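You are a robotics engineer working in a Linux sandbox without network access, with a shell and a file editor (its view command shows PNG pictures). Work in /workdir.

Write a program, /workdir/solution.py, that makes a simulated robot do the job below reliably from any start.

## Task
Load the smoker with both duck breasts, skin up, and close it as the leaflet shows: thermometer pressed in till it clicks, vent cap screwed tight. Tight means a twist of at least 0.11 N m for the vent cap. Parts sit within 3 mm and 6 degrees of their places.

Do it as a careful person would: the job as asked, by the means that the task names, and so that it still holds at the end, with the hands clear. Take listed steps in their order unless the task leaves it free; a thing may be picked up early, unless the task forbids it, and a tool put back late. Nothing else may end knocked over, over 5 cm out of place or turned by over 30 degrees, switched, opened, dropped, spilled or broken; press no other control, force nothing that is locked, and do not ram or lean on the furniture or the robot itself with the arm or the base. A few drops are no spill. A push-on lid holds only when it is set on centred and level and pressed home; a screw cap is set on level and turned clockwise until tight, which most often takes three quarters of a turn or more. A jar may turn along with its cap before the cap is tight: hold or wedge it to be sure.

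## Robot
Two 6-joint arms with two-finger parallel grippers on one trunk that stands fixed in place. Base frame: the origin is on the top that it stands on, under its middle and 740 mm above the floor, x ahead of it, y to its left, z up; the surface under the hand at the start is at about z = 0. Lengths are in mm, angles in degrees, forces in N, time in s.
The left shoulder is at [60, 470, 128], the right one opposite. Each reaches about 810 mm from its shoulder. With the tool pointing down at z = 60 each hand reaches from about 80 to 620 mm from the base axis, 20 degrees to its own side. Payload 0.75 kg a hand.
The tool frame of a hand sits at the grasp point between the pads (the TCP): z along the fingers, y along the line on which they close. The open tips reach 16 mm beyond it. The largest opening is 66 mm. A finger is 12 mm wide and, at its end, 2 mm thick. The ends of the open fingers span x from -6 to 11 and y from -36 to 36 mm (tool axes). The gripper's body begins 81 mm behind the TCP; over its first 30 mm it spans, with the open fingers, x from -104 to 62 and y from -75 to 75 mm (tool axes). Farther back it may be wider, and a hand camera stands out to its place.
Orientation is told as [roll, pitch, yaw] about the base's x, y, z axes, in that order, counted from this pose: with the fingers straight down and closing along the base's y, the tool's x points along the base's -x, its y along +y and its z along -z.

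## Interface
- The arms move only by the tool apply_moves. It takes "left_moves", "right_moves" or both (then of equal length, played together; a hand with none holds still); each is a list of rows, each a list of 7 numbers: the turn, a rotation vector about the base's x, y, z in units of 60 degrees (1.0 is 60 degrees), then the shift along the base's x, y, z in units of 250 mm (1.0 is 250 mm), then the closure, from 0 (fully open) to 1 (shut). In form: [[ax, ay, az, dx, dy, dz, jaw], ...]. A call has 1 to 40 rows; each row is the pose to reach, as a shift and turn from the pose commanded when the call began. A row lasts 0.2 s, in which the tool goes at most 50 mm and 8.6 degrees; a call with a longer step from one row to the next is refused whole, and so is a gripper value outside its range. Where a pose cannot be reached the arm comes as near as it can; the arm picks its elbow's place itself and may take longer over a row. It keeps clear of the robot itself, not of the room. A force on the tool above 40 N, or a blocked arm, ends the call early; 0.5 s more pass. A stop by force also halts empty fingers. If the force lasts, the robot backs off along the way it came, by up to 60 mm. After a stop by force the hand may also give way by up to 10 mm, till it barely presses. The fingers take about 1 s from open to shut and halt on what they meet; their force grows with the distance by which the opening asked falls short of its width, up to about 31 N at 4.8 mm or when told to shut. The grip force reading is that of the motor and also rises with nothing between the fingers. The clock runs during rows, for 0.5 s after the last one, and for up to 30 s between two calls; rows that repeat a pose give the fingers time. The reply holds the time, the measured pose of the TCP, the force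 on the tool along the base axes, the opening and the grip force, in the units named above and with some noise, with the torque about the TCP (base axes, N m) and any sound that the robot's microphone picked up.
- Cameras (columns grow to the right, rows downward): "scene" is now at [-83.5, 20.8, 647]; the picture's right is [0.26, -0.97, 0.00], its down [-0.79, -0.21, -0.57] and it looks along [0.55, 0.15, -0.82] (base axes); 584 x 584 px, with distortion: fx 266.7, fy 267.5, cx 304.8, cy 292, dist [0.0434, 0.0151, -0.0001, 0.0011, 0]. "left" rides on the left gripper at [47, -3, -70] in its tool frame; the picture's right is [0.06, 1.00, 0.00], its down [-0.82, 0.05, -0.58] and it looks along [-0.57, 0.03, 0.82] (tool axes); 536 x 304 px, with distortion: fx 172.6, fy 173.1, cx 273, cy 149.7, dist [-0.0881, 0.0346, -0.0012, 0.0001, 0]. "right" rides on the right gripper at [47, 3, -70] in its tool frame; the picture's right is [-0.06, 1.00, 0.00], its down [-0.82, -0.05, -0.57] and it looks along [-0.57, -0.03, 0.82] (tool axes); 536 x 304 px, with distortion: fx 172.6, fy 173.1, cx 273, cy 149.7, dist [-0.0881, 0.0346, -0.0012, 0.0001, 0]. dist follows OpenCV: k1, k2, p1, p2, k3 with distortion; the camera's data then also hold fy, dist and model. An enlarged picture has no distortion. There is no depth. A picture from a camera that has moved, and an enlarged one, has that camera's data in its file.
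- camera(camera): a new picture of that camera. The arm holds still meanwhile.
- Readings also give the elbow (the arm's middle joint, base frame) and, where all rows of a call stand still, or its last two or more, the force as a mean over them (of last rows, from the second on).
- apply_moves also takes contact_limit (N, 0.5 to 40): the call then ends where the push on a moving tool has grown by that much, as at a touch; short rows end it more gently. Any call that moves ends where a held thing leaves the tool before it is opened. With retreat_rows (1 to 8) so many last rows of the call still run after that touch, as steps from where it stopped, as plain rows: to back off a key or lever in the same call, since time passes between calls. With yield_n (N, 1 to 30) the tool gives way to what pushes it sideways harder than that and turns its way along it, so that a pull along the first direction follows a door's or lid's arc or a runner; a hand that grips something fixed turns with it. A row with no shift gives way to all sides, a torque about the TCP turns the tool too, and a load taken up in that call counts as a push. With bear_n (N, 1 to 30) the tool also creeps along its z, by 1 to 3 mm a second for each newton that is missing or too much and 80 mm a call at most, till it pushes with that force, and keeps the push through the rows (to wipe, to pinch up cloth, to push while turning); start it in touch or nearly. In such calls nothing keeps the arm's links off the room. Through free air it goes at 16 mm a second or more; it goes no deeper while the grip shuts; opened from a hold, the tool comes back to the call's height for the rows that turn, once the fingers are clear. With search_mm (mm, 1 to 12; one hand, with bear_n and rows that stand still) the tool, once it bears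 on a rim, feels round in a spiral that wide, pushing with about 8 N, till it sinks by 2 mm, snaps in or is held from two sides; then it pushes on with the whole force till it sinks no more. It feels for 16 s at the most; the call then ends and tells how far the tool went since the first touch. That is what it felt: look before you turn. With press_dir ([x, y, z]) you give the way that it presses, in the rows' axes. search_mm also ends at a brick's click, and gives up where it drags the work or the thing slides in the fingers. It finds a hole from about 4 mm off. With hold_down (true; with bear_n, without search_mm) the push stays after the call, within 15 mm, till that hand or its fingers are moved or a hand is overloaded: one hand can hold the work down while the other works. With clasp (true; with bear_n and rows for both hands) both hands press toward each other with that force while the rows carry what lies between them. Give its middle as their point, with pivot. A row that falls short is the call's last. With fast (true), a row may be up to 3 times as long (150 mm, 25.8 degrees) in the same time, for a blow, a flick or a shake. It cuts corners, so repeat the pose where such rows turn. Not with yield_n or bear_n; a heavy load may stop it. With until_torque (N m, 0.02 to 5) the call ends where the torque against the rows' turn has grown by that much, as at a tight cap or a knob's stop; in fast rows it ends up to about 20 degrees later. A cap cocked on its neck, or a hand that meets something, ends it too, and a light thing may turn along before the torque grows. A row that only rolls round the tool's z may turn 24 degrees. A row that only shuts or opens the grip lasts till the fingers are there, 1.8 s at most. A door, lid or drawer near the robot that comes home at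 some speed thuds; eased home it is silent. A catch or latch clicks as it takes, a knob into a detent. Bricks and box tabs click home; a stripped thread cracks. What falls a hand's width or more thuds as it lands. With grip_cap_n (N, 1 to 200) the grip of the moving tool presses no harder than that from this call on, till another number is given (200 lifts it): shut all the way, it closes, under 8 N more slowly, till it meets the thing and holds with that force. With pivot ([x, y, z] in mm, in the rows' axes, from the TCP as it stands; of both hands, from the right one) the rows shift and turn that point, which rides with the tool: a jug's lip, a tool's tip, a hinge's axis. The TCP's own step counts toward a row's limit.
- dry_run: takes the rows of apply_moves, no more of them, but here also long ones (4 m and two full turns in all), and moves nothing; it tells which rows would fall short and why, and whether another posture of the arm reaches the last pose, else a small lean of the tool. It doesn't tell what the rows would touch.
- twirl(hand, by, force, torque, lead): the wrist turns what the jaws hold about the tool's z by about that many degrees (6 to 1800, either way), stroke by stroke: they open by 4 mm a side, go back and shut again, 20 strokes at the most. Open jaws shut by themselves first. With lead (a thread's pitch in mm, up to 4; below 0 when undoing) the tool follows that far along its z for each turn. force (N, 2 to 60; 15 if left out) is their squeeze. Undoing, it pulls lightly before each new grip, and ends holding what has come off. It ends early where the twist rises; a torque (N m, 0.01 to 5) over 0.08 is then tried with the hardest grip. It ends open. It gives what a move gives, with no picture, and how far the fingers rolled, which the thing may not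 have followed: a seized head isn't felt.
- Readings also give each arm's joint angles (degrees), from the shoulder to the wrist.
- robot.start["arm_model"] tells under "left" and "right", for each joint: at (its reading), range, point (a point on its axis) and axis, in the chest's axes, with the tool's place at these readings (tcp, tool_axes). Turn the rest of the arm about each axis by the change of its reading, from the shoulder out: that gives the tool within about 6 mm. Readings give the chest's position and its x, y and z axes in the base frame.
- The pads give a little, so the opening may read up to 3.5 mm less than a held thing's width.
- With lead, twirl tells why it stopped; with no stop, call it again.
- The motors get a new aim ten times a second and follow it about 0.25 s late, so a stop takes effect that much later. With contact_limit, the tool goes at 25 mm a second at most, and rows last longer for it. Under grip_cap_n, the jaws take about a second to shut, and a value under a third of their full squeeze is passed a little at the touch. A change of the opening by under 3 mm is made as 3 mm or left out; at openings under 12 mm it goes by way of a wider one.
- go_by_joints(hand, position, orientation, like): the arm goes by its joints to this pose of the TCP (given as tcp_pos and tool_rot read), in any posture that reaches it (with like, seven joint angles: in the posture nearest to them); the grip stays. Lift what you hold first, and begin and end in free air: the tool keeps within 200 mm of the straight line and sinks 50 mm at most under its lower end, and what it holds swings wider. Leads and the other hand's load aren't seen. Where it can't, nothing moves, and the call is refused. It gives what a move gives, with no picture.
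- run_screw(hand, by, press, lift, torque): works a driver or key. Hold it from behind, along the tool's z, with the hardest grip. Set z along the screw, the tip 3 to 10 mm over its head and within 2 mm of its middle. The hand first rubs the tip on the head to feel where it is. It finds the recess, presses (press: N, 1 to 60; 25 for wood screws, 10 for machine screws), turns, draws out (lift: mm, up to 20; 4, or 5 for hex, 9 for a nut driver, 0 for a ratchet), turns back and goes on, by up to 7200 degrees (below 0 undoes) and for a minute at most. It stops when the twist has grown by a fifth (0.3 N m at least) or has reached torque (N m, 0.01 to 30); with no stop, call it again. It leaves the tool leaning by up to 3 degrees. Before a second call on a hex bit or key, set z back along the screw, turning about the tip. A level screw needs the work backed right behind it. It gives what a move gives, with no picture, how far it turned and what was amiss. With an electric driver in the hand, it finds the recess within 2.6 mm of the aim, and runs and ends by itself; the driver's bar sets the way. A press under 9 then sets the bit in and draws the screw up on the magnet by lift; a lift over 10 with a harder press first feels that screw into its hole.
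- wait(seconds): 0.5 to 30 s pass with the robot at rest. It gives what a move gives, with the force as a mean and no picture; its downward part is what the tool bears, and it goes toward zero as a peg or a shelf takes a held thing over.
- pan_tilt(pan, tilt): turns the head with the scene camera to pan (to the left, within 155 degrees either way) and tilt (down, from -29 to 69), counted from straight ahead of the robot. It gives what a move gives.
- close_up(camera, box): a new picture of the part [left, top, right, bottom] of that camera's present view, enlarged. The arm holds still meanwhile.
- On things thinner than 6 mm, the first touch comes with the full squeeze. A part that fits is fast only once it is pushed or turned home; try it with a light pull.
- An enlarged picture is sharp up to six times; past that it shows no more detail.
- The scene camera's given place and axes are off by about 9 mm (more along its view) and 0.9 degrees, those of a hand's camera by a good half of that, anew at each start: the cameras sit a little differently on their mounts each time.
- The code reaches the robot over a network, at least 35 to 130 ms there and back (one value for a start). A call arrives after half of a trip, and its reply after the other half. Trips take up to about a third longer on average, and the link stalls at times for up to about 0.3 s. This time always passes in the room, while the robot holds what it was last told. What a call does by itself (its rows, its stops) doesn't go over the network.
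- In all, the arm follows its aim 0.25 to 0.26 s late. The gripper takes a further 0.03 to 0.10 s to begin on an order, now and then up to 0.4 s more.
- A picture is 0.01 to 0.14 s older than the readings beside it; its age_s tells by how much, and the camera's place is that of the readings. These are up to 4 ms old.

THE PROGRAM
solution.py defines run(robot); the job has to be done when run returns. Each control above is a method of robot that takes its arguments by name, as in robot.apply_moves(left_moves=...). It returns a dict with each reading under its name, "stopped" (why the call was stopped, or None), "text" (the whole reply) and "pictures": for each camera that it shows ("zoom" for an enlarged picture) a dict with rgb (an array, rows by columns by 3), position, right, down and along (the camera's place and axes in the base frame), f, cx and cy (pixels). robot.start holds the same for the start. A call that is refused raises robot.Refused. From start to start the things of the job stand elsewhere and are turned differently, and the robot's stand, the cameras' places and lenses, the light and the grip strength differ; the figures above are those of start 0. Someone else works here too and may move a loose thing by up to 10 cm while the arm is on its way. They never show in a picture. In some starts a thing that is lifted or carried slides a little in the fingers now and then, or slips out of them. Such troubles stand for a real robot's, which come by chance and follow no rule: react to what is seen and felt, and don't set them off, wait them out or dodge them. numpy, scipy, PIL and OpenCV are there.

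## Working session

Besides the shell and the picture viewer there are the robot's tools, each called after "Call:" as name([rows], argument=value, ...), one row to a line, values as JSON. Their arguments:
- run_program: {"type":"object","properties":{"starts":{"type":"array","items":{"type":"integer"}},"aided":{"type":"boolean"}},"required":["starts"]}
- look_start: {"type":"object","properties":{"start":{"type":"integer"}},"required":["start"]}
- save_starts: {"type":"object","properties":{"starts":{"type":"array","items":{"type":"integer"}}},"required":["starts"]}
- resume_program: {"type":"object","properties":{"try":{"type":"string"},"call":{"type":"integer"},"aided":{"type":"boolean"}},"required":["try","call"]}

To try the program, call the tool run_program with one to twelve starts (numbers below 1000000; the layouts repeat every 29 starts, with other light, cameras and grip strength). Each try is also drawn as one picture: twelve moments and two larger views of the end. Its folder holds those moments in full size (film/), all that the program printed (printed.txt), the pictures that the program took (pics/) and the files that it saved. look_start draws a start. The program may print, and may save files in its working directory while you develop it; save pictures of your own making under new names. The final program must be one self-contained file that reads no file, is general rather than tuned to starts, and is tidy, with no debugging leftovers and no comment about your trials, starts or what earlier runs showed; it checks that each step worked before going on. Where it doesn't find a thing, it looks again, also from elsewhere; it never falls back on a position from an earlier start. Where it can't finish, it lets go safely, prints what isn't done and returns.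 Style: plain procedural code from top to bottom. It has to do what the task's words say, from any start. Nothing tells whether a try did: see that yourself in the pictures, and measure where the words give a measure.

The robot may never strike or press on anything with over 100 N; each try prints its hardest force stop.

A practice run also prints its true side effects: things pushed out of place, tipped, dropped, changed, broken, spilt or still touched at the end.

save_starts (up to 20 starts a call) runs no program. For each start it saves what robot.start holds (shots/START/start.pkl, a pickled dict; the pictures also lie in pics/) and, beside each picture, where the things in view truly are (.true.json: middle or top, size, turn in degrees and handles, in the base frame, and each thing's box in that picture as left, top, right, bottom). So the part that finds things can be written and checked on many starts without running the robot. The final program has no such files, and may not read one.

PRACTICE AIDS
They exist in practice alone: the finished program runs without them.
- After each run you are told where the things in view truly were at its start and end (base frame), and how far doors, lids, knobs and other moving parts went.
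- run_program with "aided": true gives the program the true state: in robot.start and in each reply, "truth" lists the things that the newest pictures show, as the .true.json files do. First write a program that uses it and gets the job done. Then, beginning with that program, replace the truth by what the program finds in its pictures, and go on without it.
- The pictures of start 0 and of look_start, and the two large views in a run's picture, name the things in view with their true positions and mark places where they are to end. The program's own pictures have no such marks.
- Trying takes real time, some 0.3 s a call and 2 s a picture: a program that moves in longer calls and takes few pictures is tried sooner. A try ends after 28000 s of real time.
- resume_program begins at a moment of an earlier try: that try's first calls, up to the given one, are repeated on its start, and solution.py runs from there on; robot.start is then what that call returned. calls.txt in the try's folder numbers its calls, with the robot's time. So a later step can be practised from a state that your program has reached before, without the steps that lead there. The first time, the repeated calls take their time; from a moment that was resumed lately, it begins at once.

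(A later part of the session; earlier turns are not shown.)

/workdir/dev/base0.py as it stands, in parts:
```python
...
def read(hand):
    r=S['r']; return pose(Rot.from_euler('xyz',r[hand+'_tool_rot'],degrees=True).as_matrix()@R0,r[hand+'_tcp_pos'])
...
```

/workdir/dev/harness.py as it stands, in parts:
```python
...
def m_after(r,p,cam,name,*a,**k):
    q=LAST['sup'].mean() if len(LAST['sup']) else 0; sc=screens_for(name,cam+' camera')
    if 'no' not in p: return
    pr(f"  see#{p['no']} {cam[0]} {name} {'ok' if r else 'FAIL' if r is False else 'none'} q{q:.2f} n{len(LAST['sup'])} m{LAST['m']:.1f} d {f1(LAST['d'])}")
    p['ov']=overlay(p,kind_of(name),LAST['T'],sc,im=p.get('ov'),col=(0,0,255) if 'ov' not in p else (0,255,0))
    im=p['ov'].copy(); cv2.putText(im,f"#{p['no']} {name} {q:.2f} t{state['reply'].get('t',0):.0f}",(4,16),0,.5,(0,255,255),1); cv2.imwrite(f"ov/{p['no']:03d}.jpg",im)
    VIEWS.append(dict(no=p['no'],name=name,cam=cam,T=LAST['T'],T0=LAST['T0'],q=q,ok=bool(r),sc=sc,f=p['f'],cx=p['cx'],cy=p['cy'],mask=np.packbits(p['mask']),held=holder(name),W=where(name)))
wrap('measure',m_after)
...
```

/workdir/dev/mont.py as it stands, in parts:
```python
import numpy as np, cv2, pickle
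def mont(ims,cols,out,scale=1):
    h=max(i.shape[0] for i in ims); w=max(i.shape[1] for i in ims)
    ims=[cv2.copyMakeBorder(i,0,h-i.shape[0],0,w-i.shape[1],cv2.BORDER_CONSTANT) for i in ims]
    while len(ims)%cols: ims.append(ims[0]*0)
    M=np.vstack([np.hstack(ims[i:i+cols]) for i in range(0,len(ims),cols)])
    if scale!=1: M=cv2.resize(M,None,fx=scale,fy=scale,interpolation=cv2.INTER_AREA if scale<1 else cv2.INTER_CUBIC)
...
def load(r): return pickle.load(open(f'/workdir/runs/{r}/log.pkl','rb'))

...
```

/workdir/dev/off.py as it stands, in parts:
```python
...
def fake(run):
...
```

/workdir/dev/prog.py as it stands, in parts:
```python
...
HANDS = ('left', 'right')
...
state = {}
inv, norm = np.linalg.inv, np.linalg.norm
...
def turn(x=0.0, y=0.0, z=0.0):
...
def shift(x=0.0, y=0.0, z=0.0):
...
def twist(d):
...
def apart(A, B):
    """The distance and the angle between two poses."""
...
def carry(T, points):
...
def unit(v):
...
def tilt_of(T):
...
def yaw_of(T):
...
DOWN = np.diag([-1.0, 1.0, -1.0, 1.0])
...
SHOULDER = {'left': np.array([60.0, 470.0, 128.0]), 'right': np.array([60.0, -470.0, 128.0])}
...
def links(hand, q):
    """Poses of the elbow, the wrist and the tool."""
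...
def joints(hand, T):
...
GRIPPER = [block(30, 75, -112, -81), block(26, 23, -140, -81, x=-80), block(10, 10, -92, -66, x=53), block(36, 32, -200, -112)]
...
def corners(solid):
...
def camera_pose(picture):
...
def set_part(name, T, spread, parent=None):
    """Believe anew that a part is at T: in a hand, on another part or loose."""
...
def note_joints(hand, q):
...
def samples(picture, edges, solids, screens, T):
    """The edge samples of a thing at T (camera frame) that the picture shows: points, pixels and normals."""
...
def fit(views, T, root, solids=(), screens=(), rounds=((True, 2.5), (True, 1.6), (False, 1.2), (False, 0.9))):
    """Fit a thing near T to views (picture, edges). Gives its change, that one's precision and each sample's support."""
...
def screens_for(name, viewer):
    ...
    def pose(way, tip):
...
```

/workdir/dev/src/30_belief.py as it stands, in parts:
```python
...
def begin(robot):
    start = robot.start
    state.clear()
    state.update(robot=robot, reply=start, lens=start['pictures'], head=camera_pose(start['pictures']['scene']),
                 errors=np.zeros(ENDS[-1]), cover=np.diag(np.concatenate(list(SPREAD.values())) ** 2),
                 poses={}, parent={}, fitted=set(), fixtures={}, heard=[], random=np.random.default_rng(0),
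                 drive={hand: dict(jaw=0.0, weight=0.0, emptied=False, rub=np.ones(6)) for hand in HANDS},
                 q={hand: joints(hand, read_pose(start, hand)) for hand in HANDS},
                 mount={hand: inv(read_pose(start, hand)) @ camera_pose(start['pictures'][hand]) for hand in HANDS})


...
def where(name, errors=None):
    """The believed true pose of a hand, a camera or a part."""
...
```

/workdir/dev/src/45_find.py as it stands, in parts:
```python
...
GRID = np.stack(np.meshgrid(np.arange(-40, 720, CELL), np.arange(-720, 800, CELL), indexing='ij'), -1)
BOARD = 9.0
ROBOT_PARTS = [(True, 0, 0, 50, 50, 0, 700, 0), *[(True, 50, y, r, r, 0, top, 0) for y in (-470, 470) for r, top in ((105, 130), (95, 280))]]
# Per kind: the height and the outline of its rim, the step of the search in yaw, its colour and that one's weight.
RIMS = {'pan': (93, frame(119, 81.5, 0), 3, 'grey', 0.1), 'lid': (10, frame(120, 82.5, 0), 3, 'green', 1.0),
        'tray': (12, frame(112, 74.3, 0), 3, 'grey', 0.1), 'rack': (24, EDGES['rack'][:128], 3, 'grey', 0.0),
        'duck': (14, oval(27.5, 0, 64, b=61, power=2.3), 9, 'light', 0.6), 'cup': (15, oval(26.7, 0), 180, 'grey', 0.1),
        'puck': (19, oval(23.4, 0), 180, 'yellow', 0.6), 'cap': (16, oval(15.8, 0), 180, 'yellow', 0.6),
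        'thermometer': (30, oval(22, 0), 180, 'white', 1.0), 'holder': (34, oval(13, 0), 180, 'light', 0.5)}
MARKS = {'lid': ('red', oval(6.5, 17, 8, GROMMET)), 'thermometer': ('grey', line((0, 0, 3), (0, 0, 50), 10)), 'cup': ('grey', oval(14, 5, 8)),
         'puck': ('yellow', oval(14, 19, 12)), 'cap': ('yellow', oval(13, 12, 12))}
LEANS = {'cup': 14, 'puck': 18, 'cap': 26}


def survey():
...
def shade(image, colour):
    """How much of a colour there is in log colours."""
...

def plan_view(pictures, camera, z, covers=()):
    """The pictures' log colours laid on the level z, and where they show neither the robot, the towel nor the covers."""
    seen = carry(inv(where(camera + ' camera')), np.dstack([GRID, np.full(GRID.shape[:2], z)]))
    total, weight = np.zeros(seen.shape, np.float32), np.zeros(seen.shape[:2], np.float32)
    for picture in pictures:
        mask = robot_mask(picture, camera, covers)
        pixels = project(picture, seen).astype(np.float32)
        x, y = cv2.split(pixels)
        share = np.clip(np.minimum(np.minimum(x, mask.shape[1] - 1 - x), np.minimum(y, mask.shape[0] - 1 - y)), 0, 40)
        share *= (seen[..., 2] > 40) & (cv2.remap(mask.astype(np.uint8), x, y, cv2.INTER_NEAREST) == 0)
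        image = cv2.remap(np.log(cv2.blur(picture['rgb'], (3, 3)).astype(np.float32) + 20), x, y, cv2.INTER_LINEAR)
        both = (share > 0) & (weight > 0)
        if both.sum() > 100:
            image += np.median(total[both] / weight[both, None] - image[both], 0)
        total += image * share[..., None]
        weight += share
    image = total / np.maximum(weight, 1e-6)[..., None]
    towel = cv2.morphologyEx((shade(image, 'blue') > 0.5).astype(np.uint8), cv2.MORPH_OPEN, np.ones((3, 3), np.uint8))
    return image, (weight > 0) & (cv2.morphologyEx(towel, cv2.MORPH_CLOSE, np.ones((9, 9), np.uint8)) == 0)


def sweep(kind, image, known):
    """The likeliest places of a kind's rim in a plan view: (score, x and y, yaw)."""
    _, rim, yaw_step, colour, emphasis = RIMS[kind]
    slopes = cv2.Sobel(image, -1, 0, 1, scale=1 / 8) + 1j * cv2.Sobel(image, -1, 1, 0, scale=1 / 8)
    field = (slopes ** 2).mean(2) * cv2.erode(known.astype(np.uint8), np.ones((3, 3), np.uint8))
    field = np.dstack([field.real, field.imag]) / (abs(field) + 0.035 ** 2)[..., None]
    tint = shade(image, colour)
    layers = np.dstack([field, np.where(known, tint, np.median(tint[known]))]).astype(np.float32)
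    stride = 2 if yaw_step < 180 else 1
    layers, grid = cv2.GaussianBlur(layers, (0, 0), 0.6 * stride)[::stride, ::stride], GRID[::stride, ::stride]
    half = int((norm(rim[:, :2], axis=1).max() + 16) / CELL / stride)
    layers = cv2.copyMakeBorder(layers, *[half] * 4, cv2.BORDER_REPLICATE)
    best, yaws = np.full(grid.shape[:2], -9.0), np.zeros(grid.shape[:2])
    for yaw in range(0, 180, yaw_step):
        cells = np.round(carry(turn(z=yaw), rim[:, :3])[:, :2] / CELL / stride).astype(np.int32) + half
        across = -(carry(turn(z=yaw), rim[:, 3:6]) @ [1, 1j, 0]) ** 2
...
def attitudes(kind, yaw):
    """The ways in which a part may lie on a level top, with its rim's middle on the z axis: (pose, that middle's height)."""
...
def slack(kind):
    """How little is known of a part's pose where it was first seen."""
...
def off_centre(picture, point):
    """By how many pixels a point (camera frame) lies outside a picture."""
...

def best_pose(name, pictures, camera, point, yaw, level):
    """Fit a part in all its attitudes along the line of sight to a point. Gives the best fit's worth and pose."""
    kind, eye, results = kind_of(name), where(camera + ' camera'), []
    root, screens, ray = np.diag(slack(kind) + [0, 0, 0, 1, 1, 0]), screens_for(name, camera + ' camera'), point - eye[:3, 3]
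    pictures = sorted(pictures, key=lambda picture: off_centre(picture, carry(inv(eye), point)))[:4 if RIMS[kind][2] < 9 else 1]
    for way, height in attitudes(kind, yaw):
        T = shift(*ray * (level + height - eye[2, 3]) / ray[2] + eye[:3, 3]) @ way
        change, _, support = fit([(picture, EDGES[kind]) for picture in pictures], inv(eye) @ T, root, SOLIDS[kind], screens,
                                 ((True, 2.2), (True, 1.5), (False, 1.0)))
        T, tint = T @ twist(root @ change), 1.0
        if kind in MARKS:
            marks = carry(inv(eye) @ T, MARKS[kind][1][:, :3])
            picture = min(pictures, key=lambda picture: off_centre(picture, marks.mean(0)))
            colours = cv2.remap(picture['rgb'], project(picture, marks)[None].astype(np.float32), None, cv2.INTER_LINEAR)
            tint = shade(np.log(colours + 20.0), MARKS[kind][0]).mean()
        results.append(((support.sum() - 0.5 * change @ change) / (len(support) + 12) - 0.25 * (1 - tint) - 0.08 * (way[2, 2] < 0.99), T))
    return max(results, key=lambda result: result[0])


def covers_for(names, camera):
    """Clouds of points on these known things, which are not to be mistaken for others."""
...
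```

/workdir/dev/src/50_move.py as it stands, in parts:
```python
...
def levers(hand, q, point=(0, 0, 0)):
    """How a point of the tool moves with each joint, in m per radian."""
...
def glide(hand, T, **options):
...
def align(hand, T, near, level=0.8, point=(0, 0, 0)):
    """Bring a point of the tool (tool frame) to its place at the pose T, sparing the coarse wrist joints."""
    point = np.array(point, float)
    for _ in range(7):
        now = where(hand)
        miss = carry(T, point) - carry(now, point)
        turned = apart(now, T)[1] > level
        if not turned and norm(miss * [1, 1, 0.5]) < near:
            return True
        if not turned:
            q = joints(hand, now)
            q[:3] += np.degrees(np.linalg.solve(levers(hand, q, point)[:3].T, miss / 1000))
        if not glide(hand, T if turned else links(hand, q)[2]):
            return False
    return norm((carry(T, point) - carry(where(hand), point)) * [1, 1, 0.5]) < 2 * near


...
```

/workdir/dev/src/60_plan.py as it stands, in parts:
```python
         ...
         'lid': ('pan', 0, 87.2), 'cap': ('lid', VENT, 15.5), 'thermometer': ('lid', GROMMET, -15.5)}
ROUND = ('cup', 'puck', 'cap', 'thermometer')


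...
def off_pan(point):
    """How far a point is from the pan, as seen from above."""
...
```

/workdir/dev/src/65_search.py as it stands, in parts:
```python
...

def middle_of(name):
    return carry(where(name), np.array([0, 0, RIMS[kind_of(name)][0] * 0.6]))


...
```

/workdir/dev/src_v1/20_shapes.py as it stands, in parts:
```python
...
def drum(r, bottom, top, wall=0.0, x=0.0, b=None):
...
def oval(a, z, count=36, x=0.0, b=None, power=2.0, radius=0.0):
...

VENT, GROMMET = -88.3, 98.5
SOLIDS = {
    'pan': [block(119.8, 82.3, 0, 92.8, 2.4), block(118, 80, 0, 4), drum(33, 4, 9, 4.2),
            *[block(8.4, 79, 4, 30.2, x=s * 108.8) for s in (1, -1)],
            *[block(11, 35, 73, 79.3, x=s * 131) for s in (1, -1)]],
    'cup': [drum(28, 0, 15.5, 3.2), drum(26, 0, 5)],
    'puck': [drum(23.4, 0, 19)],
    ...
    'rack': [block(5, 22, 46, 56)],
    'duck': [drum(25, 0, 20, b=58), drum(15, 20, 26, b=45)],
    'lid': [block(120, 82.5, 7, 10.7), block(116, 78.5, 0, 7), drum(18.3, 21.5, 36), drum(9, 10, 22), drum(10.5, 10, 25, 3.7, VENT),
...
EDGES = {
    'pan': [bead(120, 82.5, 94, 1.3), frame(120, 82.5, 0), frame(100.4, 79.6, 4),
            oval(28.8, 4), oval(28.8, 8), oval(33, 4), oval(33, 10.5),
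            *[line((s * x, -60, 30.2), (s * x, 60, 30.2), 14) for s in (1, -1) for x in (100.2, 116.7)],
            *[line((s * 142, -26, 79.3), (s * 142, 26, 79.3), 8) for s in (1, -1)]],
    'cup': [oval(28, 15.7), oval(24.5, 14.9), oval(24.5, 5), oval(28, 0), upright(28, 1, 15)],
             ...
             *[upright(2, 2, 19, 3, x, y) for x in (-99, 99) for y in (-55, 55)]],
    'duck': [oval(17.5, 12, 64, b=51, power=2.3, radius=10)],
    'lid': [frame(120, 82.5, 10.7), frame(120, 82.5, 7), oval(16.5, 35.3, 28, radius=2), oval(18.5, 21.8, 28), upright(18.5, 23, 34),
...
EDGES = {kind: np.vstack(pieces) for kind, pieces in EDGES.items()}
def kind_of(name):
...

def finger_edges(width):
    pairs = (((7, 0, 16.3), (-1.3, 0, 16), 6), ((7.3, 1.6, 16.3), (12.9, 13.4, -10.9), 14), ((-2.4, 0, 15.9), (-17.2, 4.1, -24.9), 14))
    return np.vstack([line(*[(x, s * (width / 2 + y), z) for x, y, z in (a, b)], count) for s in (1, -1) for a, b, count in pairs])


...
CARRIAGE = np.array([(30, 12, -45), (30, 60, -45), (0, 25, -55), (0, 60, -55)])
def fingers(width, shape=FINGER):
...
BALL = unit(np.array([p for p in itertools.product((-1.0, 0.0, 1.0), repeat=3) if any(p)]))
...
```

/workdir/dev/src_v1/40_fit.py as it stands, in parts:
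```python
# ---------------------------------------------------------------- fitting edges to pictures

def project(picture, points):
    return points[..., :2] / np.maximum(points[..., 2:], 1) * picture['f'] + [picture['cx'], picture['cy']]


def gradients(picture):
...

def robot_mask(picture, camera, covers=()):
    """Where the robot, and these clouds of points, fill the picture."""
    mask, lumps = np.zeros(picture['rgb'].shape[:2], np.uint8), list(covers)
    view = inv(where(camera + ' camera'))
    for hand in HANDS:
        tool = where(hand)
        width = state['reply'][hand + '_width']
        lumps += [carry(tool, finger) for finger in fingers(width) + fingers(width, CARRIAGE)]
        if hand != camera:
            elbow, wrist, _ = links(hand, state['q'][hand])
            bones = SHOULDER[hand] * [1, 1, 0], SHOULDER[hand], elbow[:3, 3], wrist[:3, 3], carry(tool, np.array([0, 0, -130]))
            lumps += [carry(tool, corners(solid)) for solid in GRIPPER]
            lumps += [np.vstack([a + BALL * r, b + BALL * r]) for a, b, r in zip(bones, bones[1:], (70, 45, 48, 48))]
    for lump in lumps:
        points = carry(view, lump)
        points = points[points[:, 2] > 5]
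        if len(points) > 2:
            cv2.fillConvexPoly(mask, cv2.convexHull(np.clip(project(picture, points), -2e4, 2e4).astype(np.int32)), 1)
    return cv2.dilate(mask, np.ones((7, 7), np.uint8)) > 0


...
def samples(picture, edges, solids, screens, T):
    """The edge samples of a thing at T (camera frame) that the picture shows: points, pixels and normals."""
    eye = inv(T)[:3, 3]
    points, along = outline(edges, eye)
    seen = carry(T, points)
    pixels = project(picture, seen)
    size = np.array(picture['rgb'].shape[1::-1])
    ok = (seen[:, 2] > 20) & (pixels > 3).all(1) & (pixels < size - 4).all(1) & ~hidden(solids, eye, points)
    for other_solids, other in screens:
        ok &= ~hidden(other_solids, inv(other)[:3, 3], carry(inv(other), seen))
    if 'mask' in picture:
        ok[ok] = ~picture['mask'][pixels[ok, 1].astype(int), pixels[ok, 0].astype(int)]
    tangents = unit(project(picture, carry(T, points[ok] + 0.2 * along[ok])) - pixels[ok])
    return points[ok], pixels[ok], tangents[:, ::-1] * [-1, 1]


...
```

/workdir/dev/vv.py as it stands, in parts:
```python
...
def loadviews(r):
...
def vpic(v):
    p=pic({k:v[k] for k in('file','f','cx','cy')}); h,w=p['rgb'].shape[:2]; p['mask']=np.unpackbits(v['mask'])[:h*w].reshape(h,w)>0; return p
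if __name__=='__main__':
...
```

```bash
cd /workdir/dev; sed -n '/LOCATE cap/,/TAKE cap right True/p' ../runs/024_start186/log.txt | grep -v "see#\|detect" | cut -c1-220; python - <<'E'
from off import *
D=pickle.load(open(f'/workdir/runs/024_start186/drv.pkl','rb')); h='right'; last=None
for d in D:
    c,q,F,M,t=d[h]
    if 596<=t<=604 or 630<t<637 or 660<t<672:
        T=links(h,q)[2]; print(f'{t:.0f}',T[:3,3],'x',np.round(T[:3,0],2).tolist(),'z',np.round(T[:3,2],2).tolist(),'q',np.round(q), 'min r', min(norm(carry(T,corners(s))[:,:2]-[60,-470],axis=1).min() for s in GRIPPER).round())
E
```

```text
[589] LOCATE cap True cpu 62
[589] PLAN cap right seat lean 8 -88.3 0.0 15.5 -150
[599]   jaw r 56 -> 55.6 F0.0 moved -1.6 -0.1 0.6
[603]   TEXT right hand out of reach, approached as far as the arm can: row 2 (row 2: the arm would meet the robot's body; short by 10.0 mm and 0.0 degrees)
[603] CLOSE_IN cap right False cpu 63
[604]   jaw r 56 -> 55.6 F0.2 moved 0.0 -0.2 -0.2
[606] TAKE cap right False cpu 63
[610] FIND_PAN True cpu 63
[610] TAKE_STOCK True cpu 64
[610] RECOVER cap None cpu 64
[622]   jaw r 66 -> 65.6 F0.1 moved -1.2 0.6 -0.4
[622] INSPECT cap True cpu 66
[622] LOCATE cap True cpu 66
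[622] PLAN cap right seat lean 8 -88.3 0.0 15.5 -150
[632]   jaw r 56 -> 55.6 F0.0 moved -1.3 -0.5 -0.3
[636]   TEXT right hand out of reach, approached as far as the arm can: row 2 (row 2: the arm would meet the robot's body; short by 11.0 mm and 0.0 degrees)
[636] CLOSE_IN cap right False cpu 67
[637]   jaw r 56 -> 55.6 F0.1 moved -0.1 -0.1 -0.1
[639] TAKE cap right False cpu 67
[643] FIND_PAN True cpu 67
[643] TAKE_STOCK True cpu 68
[643] RECOVER cap None cpu 68
[655]   jaw r 66 -> 65.6 F0.1 moved -1.0 0.4 -0.3
[655] INSPECT cap True cpu 69
[655] LOCATE cap True cpu 69
[655] PLAN cap right seat lean 16 -88.3 0.0 15.5 -120
[664]   jaw r 56 -> 55.6 F0.0 moved -1.2 -0.1 0.2
[670] CLOSE_IN cap right True cpu 70
[672]   jaw r 0 -> 30.9 F18.7 moved 0.4 -1.4 -1.4
[673] TAKE cap right True cpu 70
598 [ 127.5 -329.    90.1] x [-0.89, -0.43, 0.14] z [-0.12, -0.07, -0.99] q [ 59. -28. 144.   4.  71.  32.] min r 107.0
599 [ 125.9 -329.1   90.7] x [-0.89, -0.43, 0.14] z [-0.13, -0.07, -0.99] q [ 59. -28. 145.   5.  71.  32.] min r 106.0
601 [ 122.6 -335.1   52.7] x [-0.86, -0.38, 0.34] z [-0.25, -0.28, -0.93] q [ 59. -13. 143.   4.  71.  32.] min r 120.0
602 [ 124.8 -329.9   52.1] x [-0.89, -0.43, 0.14] z [-0.12, -0.07, -0.99] q [ 60. -24. 150.   5.  61.  32.] min r 103.0
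603 [ 125.1 -331.4   49.6] x [-0.89, -0.43, 0.14] z [-0.12, -0.08, -0.99] q [ 60. -23. 150.   5.  60.  31.] min r 104.0
630 [ 126.9 -328.7   89.1] x [-0.89, -0.43, 0.14] z [-0.12, -0.07, -0.99] q [ 60. -28. 145.   4.  71.  32.] min r 106.0
632 [ 125.6 -329.2   88.8] x [-0.89, -0.43, 0.14] z [-0.13, -0.07, -0.99] q [ 60. -28. 145.   4.  71.  32.] min r 105.0
634 [ 123.5 -333.9   52.3] x [-0.86, -0.38, 0.33] z [-0.24, -0.27, -0.93] q [ 59. -13. 143.   4.  70.  32.] min r 121.0
635 [ 125.2 -330.8   51.8] x [-0.89, -0.43, 0.14] z [-0.12, -0.07, -0.99] q [ 60. -24. 150.   4.  61.  32.] min r 103.0
636 [ 124.9 -331.6   50.2] x [-0.89, -0.43, 0.14] z [-0.12, -0.08, -0.99] q [ 60. -23. 150.   4.  61.  31.] min r 103.0
662 [ 125.9 -315.8   86.8] x [-0.32, -0.9, 0.28] z [-0.08, -0.27, -0.96] q [ 69. -18. 138.  -2.  76.  -1.] min r 125.0
664 [ 124.7 -315.9   87. ] x [-0.32, -0.91, 0.29] z [-0.08, -0.27, -0.96] q [ 69. -18. 138.  -1.  76.  -2.] min r 125.0
666 [ 121.  -328.1   53.5] x [-0.3, -0.82, 0.48] z [-0.16, -0.46, -0.88] q [ 68.  -6. 138.  -1.  76.  -1.] min r 131.0
667 [ 122.4 -324.3   50.5] x [-0.32, -0.9, 0.28] z [-0.08, -0.27, -0.96] q [ 69. -14. 144.  -2.  67.  -1.] min r 116.0
669 [ 120.8 -333.    21. ] x [-0.33, -0.9, 0.29] z [-0.08, -0.28, -0.96] q [ 68. -10. 148.  -2.  59.  -1.] min r 108.0
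670 [ 121.5 -333.9   20.8] x [-0.33, -0.9, 0.29] z [-0.08, -0.28, -0.96] q [ 68. -11. 148.  -2.  59.  -0.] min r 107.0
672 [ 121.9 -335.2   19.4] x [-0.33, -0.9, 0.29] z [-0.08, -0.28, -0.96] q [ 68. -10. 148.  -2.  59.  -1.] min r 107.0
```

```bash
cd /workdir/dev; cp -r src src_v2; cat > ed.py <<'E'
def sub(f,a,b,n=1):
    p='/workdir/dev/src/'+f; s=open(p).read()
    assert s.count(a)>=1 and (n==0 or s.count(a)==n),(f,a[:60],s.count(a)); open(p,'w').write(s.replace(a,b))
def func(f,name,new):
    import re
    p='/workdir/dev/src/'+f; s=open(p).read(); m=re.search(r'^def %s\(.*?(?=^\S|\Z)'%name,s,re.S|re.M); assert m,name
    open(p,'w').write(s[:m.start()]+(new.strip('\n')+'\n\n\n' if new else '')+s[m.end():])
E
python - <<'E'
from ed import *
sub('20_shapes.py',"'duck': [drum(25, 0, 20, b=58), drum(15, 20, 26, b=45)],","'duck': [drum(27, 4, 13.5, b=60.3), drum(22, 0, 19, b=53), drum(14, 19, 26, b=40)],")
sub('20_shapes.py',"'duck': [oval(17.5, 12, 64, b=51, power=2.3, radius=10)],","'duck': [oval(27.3, 13.5, 72, b=60.6, power=2.4), oval(27.3, 5.3, 40, b=60.6, power=2.4)],")
func('40_fit.py','robot_mask','''
def robot_mask(picture, camera, covers=()):
    """For each pixel, from which depth on the robot or these clouds of points fill it."""
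    mask, lumps = np.full(picture['rgb'].shape[:2], FAR, np.float32), list(covers)
    view = inv(where(camera + ' camera'))
    for hand in HANDS:
        tool = where(hand)
        width = state['reply'][hand + '_width']
        lumps += [carry(tool, finger) for finger in fingers(width) + fingers(width, CARRIAGE)]
        if hand != camera:
            elbow, wrist, _ = links(hand, state['q'][hand])
            bones = SHOULDER[hand] * [1, 1, 0], SHOULDER[hand], elbow[:3, 3], wrist[:3, 3], carry(tool, np.array([0, 0, -130]))
            lumps += [carry(tool, corners(solid)) for solid in GRIPPER]
            lumps += [np.vstack([a + BALL * r, b + BALL * r]) for a, b, r in zip(bones, bones[1:], (70, 45, 48, 48))]
    for points in sorted((carry(view, lump) for lump in lumps), key=lambda points: -points[:, 2].min()):
        ahead = points[points[:, 2] > 5]
        if len(ahead) > 2:
            cv2.fillConvexPoly(mask, cv2.convexHull(np.clip(project(picture, ahead), -2e4, 2e4).astype(np.int32)), points[:, 2].min())
    return cv2.erode(mask, np.ones((7, 7), np.uint8))
''')
sub('40_fit.py',"# ---------------------------------------------------------------- fitting edges to pictures\n\n","# ---------------------------------------------------------------- fitting edges to pictures\n\nFAR = 1e4\n\n\n")
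sub('40_fit.py',"ok[ok] = ~picture['mask'][pixels[ok, 1].astype(int), pixels[ok, 0].astype(int)]","ok[ok] = picture['mask'][pixels[ok, 1].astype(int), pixels[ok, 0].astype(int)] > seen[ok, 2]")
sub('45_find.py',"(cv2.remap(mask.astype(np.uint8), x, y, cv2.INTER_NEAREST) == 0)","(cv2.remap(mask, x, y, cv2.INTER_NEAREST) == FAR)")
sub('45_find.py',"for r, top in ((105, 130), (95, 280))","for r, top in ((110, 180), (95, 280))")
sub('50_move.py','''        if not turned:
            q = joints(hand, now)
            q[:3] += np.degrees(np.linalg.solve(levers(hand, q, point)[:3].T, miss / 1000))
        if not glide(hand, T if turned else links(hand, q)[2]):
''','''        q = joints(hand, now)
        q[:3] += np.degrees(np.linalg.solve(levers(hand, q, point)[:3].T, miss / 1000))
        if not glide(hand, T if turned or norm(miss) > 5 else links(hand, q)[2]):
''')
sub('harness.py' and '30_belief.py',"fitted=set(), fixtures={}, heard=[],","fitted=set(), fixtures={}, heard=[], failures=[],")
E
sed -i "s/mask=np.packbits(p\['mask'\])/mask=np.packbits(p['mask']<1e4)/" harness.py
sed -i "s/p\['mask'\]=np.unpackbits(v\['mask'\])\[:h\*w\].reshape(h,w)>0/p['mask']=np.where(np.unpackbits(v['mask'])[:h*w].reshape(h,w)>0,0,1e4)/" vv.py
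./build.sh; cat sur.py t_det.py | head -60; cat mont.py; ls ../runs/024_start181/pics | sed -n '1,3p;200,206p'; cat ../runs/024_start181/pics/$(ls ../runs/024_start181/pics | grep json | sed -n 100p)
```

```text
from off import *
RUNS=[f'008_start{s}' for s in (29,31,33,34,35,36,39,43,44,46,54,55)]
def tiles(run):
    if os.path.exists(f'/workdir/runs/{run}/survey.pkl'):
        S=pickle.load(open(f'/workdir/runs/{run}/survey.pkl','rb')); fake(run); out=[]
        for p in S['pics']:
            p=dict(p); p['rgb']=cv2.imread(f"/workdir/runs/{run}/sv/{p['no']:03d}.png")[:,:,::-1].copy(); out.append(p)
        state['reply']=S['reply']; state['head']=camera_pose(out[0])
        for h in HANDS: note_joints(h,joints(h,read_pose(S['reply'],h)))
        return out,S['truth']
    L=load2(run); fake(run); T=[pic(p) for p in L if p['tag']=='tile']; enter(T[0])
    return T,[p for p in L if p['tag']=='wide'][0]['truth']
def rectify(pics,z=15,cell=1.5):
    xs=np.arange(620,-40,-cell); ys=np.arange(760,-700,-cell); X,Y=np.meshgrid(xs,ys,indexing='ij'); W=np.stack([X,Y,0*X+z],-1)
    out=np.zeros(X.shape+(3,),np.uint8)
    for p in pics:
        u=project(p,carry(inv(camera_pose(p)),W)).astype(np.float32); h,w=p['rgb'].shape[:2]
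        ok=(u>0).all(-1)&(u[...,0]<w-1)&(u[...,1]<h-1); out[ok]=cv2.remap(p['rgb'],u,None,cv2.INTER_LINEAR)[ok]
    return out[:,:,::-1]
if __name__=='__main__':
    mont([rectify(tiles(r)[0]) for r in [RUNS[int(i)] for i in sys.argv[1:]]],2,'a')
from sur import *
ORDER=['pan','lid','tray','rack','duck1','duck2','cup','cap','puck','thermometer','holder']
ims=[]
for r in [RUNS[int(i)] for i in sys.argv[1:]] or RUNS:
    pics,TR=tiles(r); tr=truths(TR); t0=time.time(); out=f"{int(r.split('start')[1])%29:2d}"
    for n in ORDER:
        if n=='lid': find_leaflet(pics); out+=f" leaf{state['fixtures']['leaflet'][1][:2,3]-([t['centre'][:2] for t in TR if 'leaf' in t['name']]+[0])[0]}"
        k=kind_of(n); R=detect(n,pics,'scene',0 if k=='pan' else 4.5)
        if k=='holder': out+=f' hold {R[0][2]:.2f} {R[0][3]:.2f}'; continue
        ts=[t for m,t in tr.items() if kind_of(m)==k]
        def near(T): 
            t=min(ts,key=lambda t:norm(carry(T,np.array([0,0,t['size'][2]/2]))-t['centre'])); return norm(carry(T,np.array([0,0,t['size'][2]/2]))-t['centre']),t
        good=[bool(ts) and near(x[1])[0]<42 for x in R]; other=max([x[0] for x,g in zip(R,good) if not g] or [0])
        T=R[0][1]; out+=f" {n[:4]}{'' if good[0] else '!!!'} {R[0][2]:.2f}+{R[0][3]:.2f}"+(f"/{other:.2f}" if other else '')
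        if not good[0] or '(' in out[-1:]:
          for x in R[:3]:
            V=inv(where('scene camera')); c=carry(V@x[1],np.array([0,0,20.])); p=min(pics,key=lambda p:abs(project(p,c)-292).max()); u=project(p,c); w=300 if k in('lid','pan','tray','rack') else 100
            ims.append(cv2.resize(cv2.getRectSubPix(overlay(p,k,V@x[1],g=1),(w,w),tuple(map(float,u))),(300,300))); cv2.putText(ims[-1],f'{out[:2]} {k} {x[2]:.2f} {x[3]:.2f}',(2,14),0,.5,(0,255,255),1)
        if good[0]:
            t=near(T)[1]; dy=(yaw_of(T)-t['yaw']+180)%360-180
            if abs(tilt_of(T)-t['tilt'])>8: out+=f"(tilt {tilt_of(T):.0f} vs {t['tilt']})"
            if k=='lid' and abs(dy)>5: out+=f'(yaw {dy:.0f})'
            set_part(n,T,slack(k))
    print(out,f'{time.time()-t0:.0f}s',flush=True)
if ims: mont(ims,6,'a')
import numpy as np, cv2, pickle
def mont(ims,cols,out,scale=1):
    h=max(i.shape[0] for i in ims); w=max(i.shape[1] for i in ims)
    ims=[cv2.copyMakeBorder(i,0,h-i.shape[0],0,w-i.shape[1],cv2.BORDER_CONSTANT) for i in ims]
    while len(ims)%cols: ims.append(ims[0]*0)
    M=np.vstack([np.hstack(ims[i:i+cols]) for i in range(0,len(ims),cols)])
    if scale!=1: M=cv2.resize(M,None,fx=scale,fy=scale,interpolation=cv2.INTER_AREA if scale<1 else cv2.INTER_CUBIC)
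    cv2.imwrite('/workdir/view/'+out+'.png',M)
def lab(p,t=None,g=1):
    im=p['rgb'][:,:,::-1].copy()
    if g!=1: im=(255*(im/255.)**g).astype(np.uint8)
    cv2.putText(im,str(t if t is not None else p.get('tag','')),(4,16),0,0.5,(0,255,255),1); return im
def load(r): return pickle.load(open(f'/workdir/runs/{r}/log.pkl','rb'))

import glob
def load2(r):
    L=load(r); F=sorted(glob.glob(f'/workdir/runs/{r}/pics/*_zoom.png'),key=lambda f:int(f.split('/')[-1].split('_')[0]))
    assert len(F)==len(L),(len(F),len(L))
    for p,f in zip(L,F): p['file']=f
    return L
def pic(p):
    p=dict(p); p['rgb']=cv2.imread(p['file'])[:,:,::-1].copy(); return p
000_left.json
000_left.png
000_right.json
240_zoom.png
241_zoom.json
241_zoom.png
242_zoom.json
242_zoom.png
243_zoom.json
243_zoom.png
{"position": [-86.7, 12.2, 641.8], "right": [0.1634, -0.9866, 0.0], "down": [-0.8456, -0.1401, -0.515], "along": [0.5081, 0.0842, -0.8572], "f": 786.8, "cx": 457.3, "cy": 351.0, "age_s": 0.037}
```

```bash
cd /workdir/dev; python - <<'E'
from ed import *
func('45_find.py','plan_view','''
def mosaic(pictures, camera, seen, covers=()):
    """The pictures' log colours at a grid of points (camera frame), and where neither the robot nor the covers are in the way."""
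    total, weight = np.zeros(seen.shape, np.float32), np.zeros(seen.shape[:2], np.float32)
    for picture in pictures:
        mask = robot_mask(picture, camera, covers)
        x, y = cv2.split(project(picture, seen).astype(np.float32))
        share = np.clip(np.minimum(np.minimum(x, mask.shape[1] - 1 - x), np.minimum(y, mask.shape[0] - 1 - y)), 0, 40)
        share *= (seen[..., 2] > 40) & (cv2.remap(mask, x, y, cv2.INTER_NEAREST) == FAR)
        image = cv2.remap(np.log(cv2.blur(picture['rgb'], (3, 3)).astype(np.float32) + 20), x, y, cv2.INTER_LINEAR)
        both = (share > 0) & (weight > 0)
        if both.sum() > 100:
            image += np.median(total[both] / weight[both, None] - image[both], 0)
        total += image * share[..., None]
        weight += share
    return total / np.maximum(weight, 1e-6)[..., None], weight > 0


def plan_view(pictures, camera, z, covers=()):
    """The pictures laid on the level z, and where they show neither the robot, the towel nor the covers."""
    seen = carry(inv(where(camera + ' camera')), np.dstack([GRID, np.full(GRID.shape[:2], z)]))
    image, known = mosaic(pictures, camera, seen, covers)
    towel = cv2.morphologyEx((shade(image, 'blue') > 0.5).astype(np.uint8), cv2.MORPH_OPEN, np.ones((3, 3), np.uint8))
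    return image, known & (cv2.morphologyEx(towel, cv2.MORPH_CLOSE, np.ones((9, 9), np.uint8)) == 0)


def edge_field(image, known, former=None):
    """The edges' directions as doubled angles, each as long as its edge is clear. Those of a former image are left out."""
    def slopes_of(layers):
        return cv2.Sobel(layers, -1, 0, 1, scale=1 / 8) + 1j * cv2.Sobel(layers, -1, 1, 0, scale=1 / 8)

    slopes = slopes_of(image)
    field = (slopes ** 2).mean(2) * cv2.erode(known.astype(np.uint8), np.ones((3, 3), np.uint8))
    if former is not None:
        field *= norm(slopes_of(image - former), axis=2) > 0.55 * norm(slopes, axis=2)
    return (np.dstack([field.real, field.imag]) / (abs(field) + 0.035 ** 2)[..., None]).astype(np.float32)
''')
sub('45_find.py','''    slopes = cv2.Sobel(image, -1, 0, 1, scale=1 / 8) + 1j * cv2.Sobel(image, -1, 1, 0, scale=1 / 8)
    field = (slopes ** 2).mean(2) * cv2.erode(known.astype(np.uint8), np.ones((3, 3), np.uint8))
    field = np.dstack([field.real, field.imag]) / (abs(field) + 0.035 ** 2)[..., None]
    tint = shade(image, colour)
    layers = np.dstack([field, np.where''','''    tint = shade(image, colour)
    layers = np.dstack([edge_field(image, known), np.where''')
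func('45_find.py','best_pose','''
def best_pose(name, pictures, camera, starts, spread):
    """Fit a part from each of these starts (bonus, pose). Gives the best fit's worth and pose."""
    kind, view, results = kind_of(name), inv(where(camera + ' camera')), [(-np.inf, 0.0, None)]
    screens = screens_for(name, camera + ' camera')
    for picture in pictures:
        picture['mask'] = robot_mask(picture, camera)
    for bonus, T in starts:
        nearest = sorted(pictures, key=lambda picture: off_centre(picture, carry(view @ T, middle_of(kind))))
        change, _, support = fit([(picture, EDGES[kind]) for picture in nearest[:4 if RIMS[kind][2] < 9 else 1]], view @ T, np.diag(spread),
                                 SOLIDS[kind], screens, ((True, 2.2), (True, 1.5), (False, 1.0)))
        worth = (support.sum() - 0.5 * change @ change) / (len(support) + 12) - 0.08 * (T[2, 2] < 0.99)
        T = T @ twist(spread * change)
        if kind in MARKS:
            marks = carry(view @ T, MARKS[kind][1][:, :3])
            picture = min(pictures, key=lambda picture: off_centre(picture, marks.mean(0)))
            colours = cv2.remap(picture['rgb'], project(picture, marks)[None].astype(np.float32), None, cv2.INTER_LINEAR)
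            worth -= 0.25 * (1 - shade(np.log(colours + 20.0), MARKS[kind][0]).mean())
        results.append((worth + bonus, worth, T))
    return max(results, key=lambda result: result[0])[1:]
''')
func('45_find.py','detect','''
def along_sight(camera, point, z):
    """The point at the height z that a camera sees in line with this one."""
    eye = where(camera + ' camera')[:3, 3]
    return eye + (point - eye) * (z - eye[2]) / (point[2] - eye[2])


def detect(name, pictures, camera, covered, level=BOARD / 2, middle=(0, 0), radius=2000):
    """The worth and the pose of the best match for a part that stands on a level top, in pictures from one place."""
    kind = kind_of(name)
    z = RIMS[kind][0] + level
    image, known = plan_view(pictures, camera, z, covers_for([other for other in covered if other != name], camera))
    known &= norm(GRID - middle[:2], axis=2) < radius
    places = sweep(kind, image, known) if known.sum() > 200 else []
    starts = [(0.3 * score, shift(*along_sight(camera, np.r_[place, z], level + height)) @ way)
              for score, place, yaw in places if score > 0.6 * places[0][0] for way, height in attitudes(kind, yaw)]
    return best_pose(name, pictures, camera, starts, slack(kind) + [0, 0, 0, 1, 1, 0])


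def facing(direction):
    """The least turn that takes the z axis to this direction."""
    x, y, z = direction
    return turn(*unit(np.array([-y, x, 0])) * np.degrees(np.arctan2(np.hypot(x, y), z)))


def tumbles(kind):
    """All the turns that a part may have after a fall."""
    step, steepest = (20, 90 if kind == 'puck' else 180) if kind in ROUND else (11, 45)
    leans = [turn(tilt * np.cos(azimuth), tilt * np.sin(azimuth)) for tilt in range(0, steepest + 1, step)
             for azimuth in np.linspace(0, 2 * np.pi, int(360 * np.sin(np.radians(tilt)) / step) + 1, endpoint=False)]
    return [lean @ turn(z=yaw) for lean in leans for yaw in np.arange(0, 180, 180 if kind in ROUND else 650 / size_of(kind))]


def hunt(name, pictures, camera, point, radius, former=None):
    """The worth and the pose of the best match for a part that fell near a point, however it lies."""
    kind, eye = kind_of(name), where(camera + ' camera')
    ray, cell = carry(inv(eye), point), 1 + size_of(kind) / 45
    view, half = eye @ facing(ray), int((radius + size_of(kind)) / cell)
    steps = np.arange(-2 * half, 2 * half + 1) * cell / 2
    seen = carry(facing(ray), np.dstack([*np.meshgrid(steps, steps), np.full((len(steps), len(steps)), norm(ray))]))
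    field = edge_field(*mosaic(pictures, camera, seen), former and mosaic(former, camera, seen)[0])
    field = cv2.GaussianBlur(field, (0, 0), 1.3)[::2, ::2]
    lens, matches = dict(rgb=field, f=norm(ray) / cell, cx=half, cy=half), []
    for way, level in itertools.product(tumbles(kind), (0, 32, 64, 96) if off_pan(point) < radius else (0,)):
        way = way @ shift(*-middle_of(kind))
        height = level + BOARD / 2 - carry(way, EDGES[kind][:, :3])[:, 2].min()
        T = inv(view) @ shift(*along_sight(camera, point, height)) @ way
        _, pixels, normals = samples(lens, EDGES[kind][::1 + len(EDGES[kind]) // 200], SOLIDS[kind], (), T)
        if len(pixels) > 10 and height < 150:
            cells, across = np.round(pixels).astype(int), (normals @ [1j, 1]) ** 2
            corner = cells.min(0)
            stencil = np.zeros((*np.ptp(cells, axis=0)[::-1] + 1, 2), np.float32)
            np.add.at(stencil, tuple((cells - corner).T[::-1]), np.c_[across.real, across.imag])
            _, score, _, place = cv2.minMaxLoc(cv2.matchTemplate(field, stencil, cv2.TM_CCORR))
            T = view @ facing(np.r_[place - corner, lens['f']]) @ T
            middle = carry(T, middle_of(kind))
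            matches.append((score / (len(pixels) + 20), shift(*along_sight(camera, middle, height) - middle) @ T))
    starts = []
    for score, T in sorted(matches, key=lambda match: -match[0]):
        if len(starts) < 12 and all(sum(apart(T, other)) > 25 for _, other in starts):
            starts.append((score, T))
    starts += [(score, T @ turn(z=180)) for score, T in starts if kind == 'lid']
    return best_pose(name, pictures, camera, starts, FALLEN_SLACK)
''')
sub('45_find.py',"LEANS = {'cup': 14, 'puck': 18, 'cap': 26}\n","LEANS = {'cup': 14, 'puck': 18, 'cap': 26}\nFALLEN_SLACK = np.array([9.0, 9.0, 12.0, 7.0, 7.0, 4.0])\n")
sub('20_shapes.py','''def finger_edges(width):''','''def middle_of(kind):
    return np.array([0, 0, (EDGES[kind][:, 2].min() + EDGES[kind][:, 2].max()) / 2])


def size_of(kind):
    return norm(EDGES[kind][:, :3] - middle_of(kind), axis=1).max()


def finger_edges(width):''')
sub('60_plan.py',"ROUND = ('cup', 'puck', 'cap', 'thermometer')\n","")
sub('20_shapes.py',"VENT, GROMMET = -88.3, 98.5\n","VENT, GROMMET = -88.3, 98.5\nROUND = ('cup', 'puck', 'cap', 'thermometer')\n")
sub('65_search.py','''def middle_of(name):
    return carry(where(name), np.array([0, 0, RIMS[kind_of(name)][0] * 0.6]))
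''','''def centre(name):
    return carry(where(name), middle_of(kind_of(name)))
''')
sub('65_search.py','middle_of(name)','centre(name)',0)
E
./build.sh; cat > t_hunt.py <<'E'
from vv import *
r='024_start181'; fake(r)
F=sorted(glob.glob(f'/workdir/runs/{r}/pics/*_zoom.png'),key=lambda f:int(f.split('/')[-1].split('_')[0]))
def get(no):
    p=json.load(open(F[no-1][:-3]+'json')); p['rgb']=cv2.imread(F[no-1])[:,:,::-1].copy(); return p
old=[get(n) for n in range(9,17)]; V=loadviews(r)
k=[F.index(v['file'])+1 for v in V if v['no']==104][0]; new=[get(n) for n in range(k-8,k)]
print([(round(p['cx']),round(p['cy'])) for p in old],[(round(p['cx']),round(p['cy'])) for p in new])
state['head']=camera_pose(new[0])
for h in HANDS: note_joints(h,joints(h,shift(260,SHOULDER[h][1],290)@DOWN))
v=[v for v in V if v['no']==104][0]; set_part('pan',where('scene camera')@v['T'],[1]*6); print(where('pan')[:3,3])
for former in (old,None):
    t=time.time(); w,T=hunt('rack',new,'scene',where('pan')[:3,3]+[-30,90,50],150,former); d=inv(where('pan'))@T
    print(w,d[:3,3],yaw_of(d),tilt_of(d),time.time()-t)
E
python t_hunt.py
```

```text
[(867, 351), (468, 351), (55, 351), (-343, 351), (873, 56), (469, 57), (52, 56), (-348, 56)] [(854, 351), (457, 351), (50, 351), (-343, 351), (860, 62), (458, 64), (47, 63), (-348, 63)]
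[351.9 109.6   2.1]
0.628390016439935 [40.9 46.8 74.6] 8.733570558143505 8.28298286228208 20.079407215118408
0.629169656756953 [41.  46.7 74.4] 8.747176687945709 8.249424946953093 23.257269859313965
```

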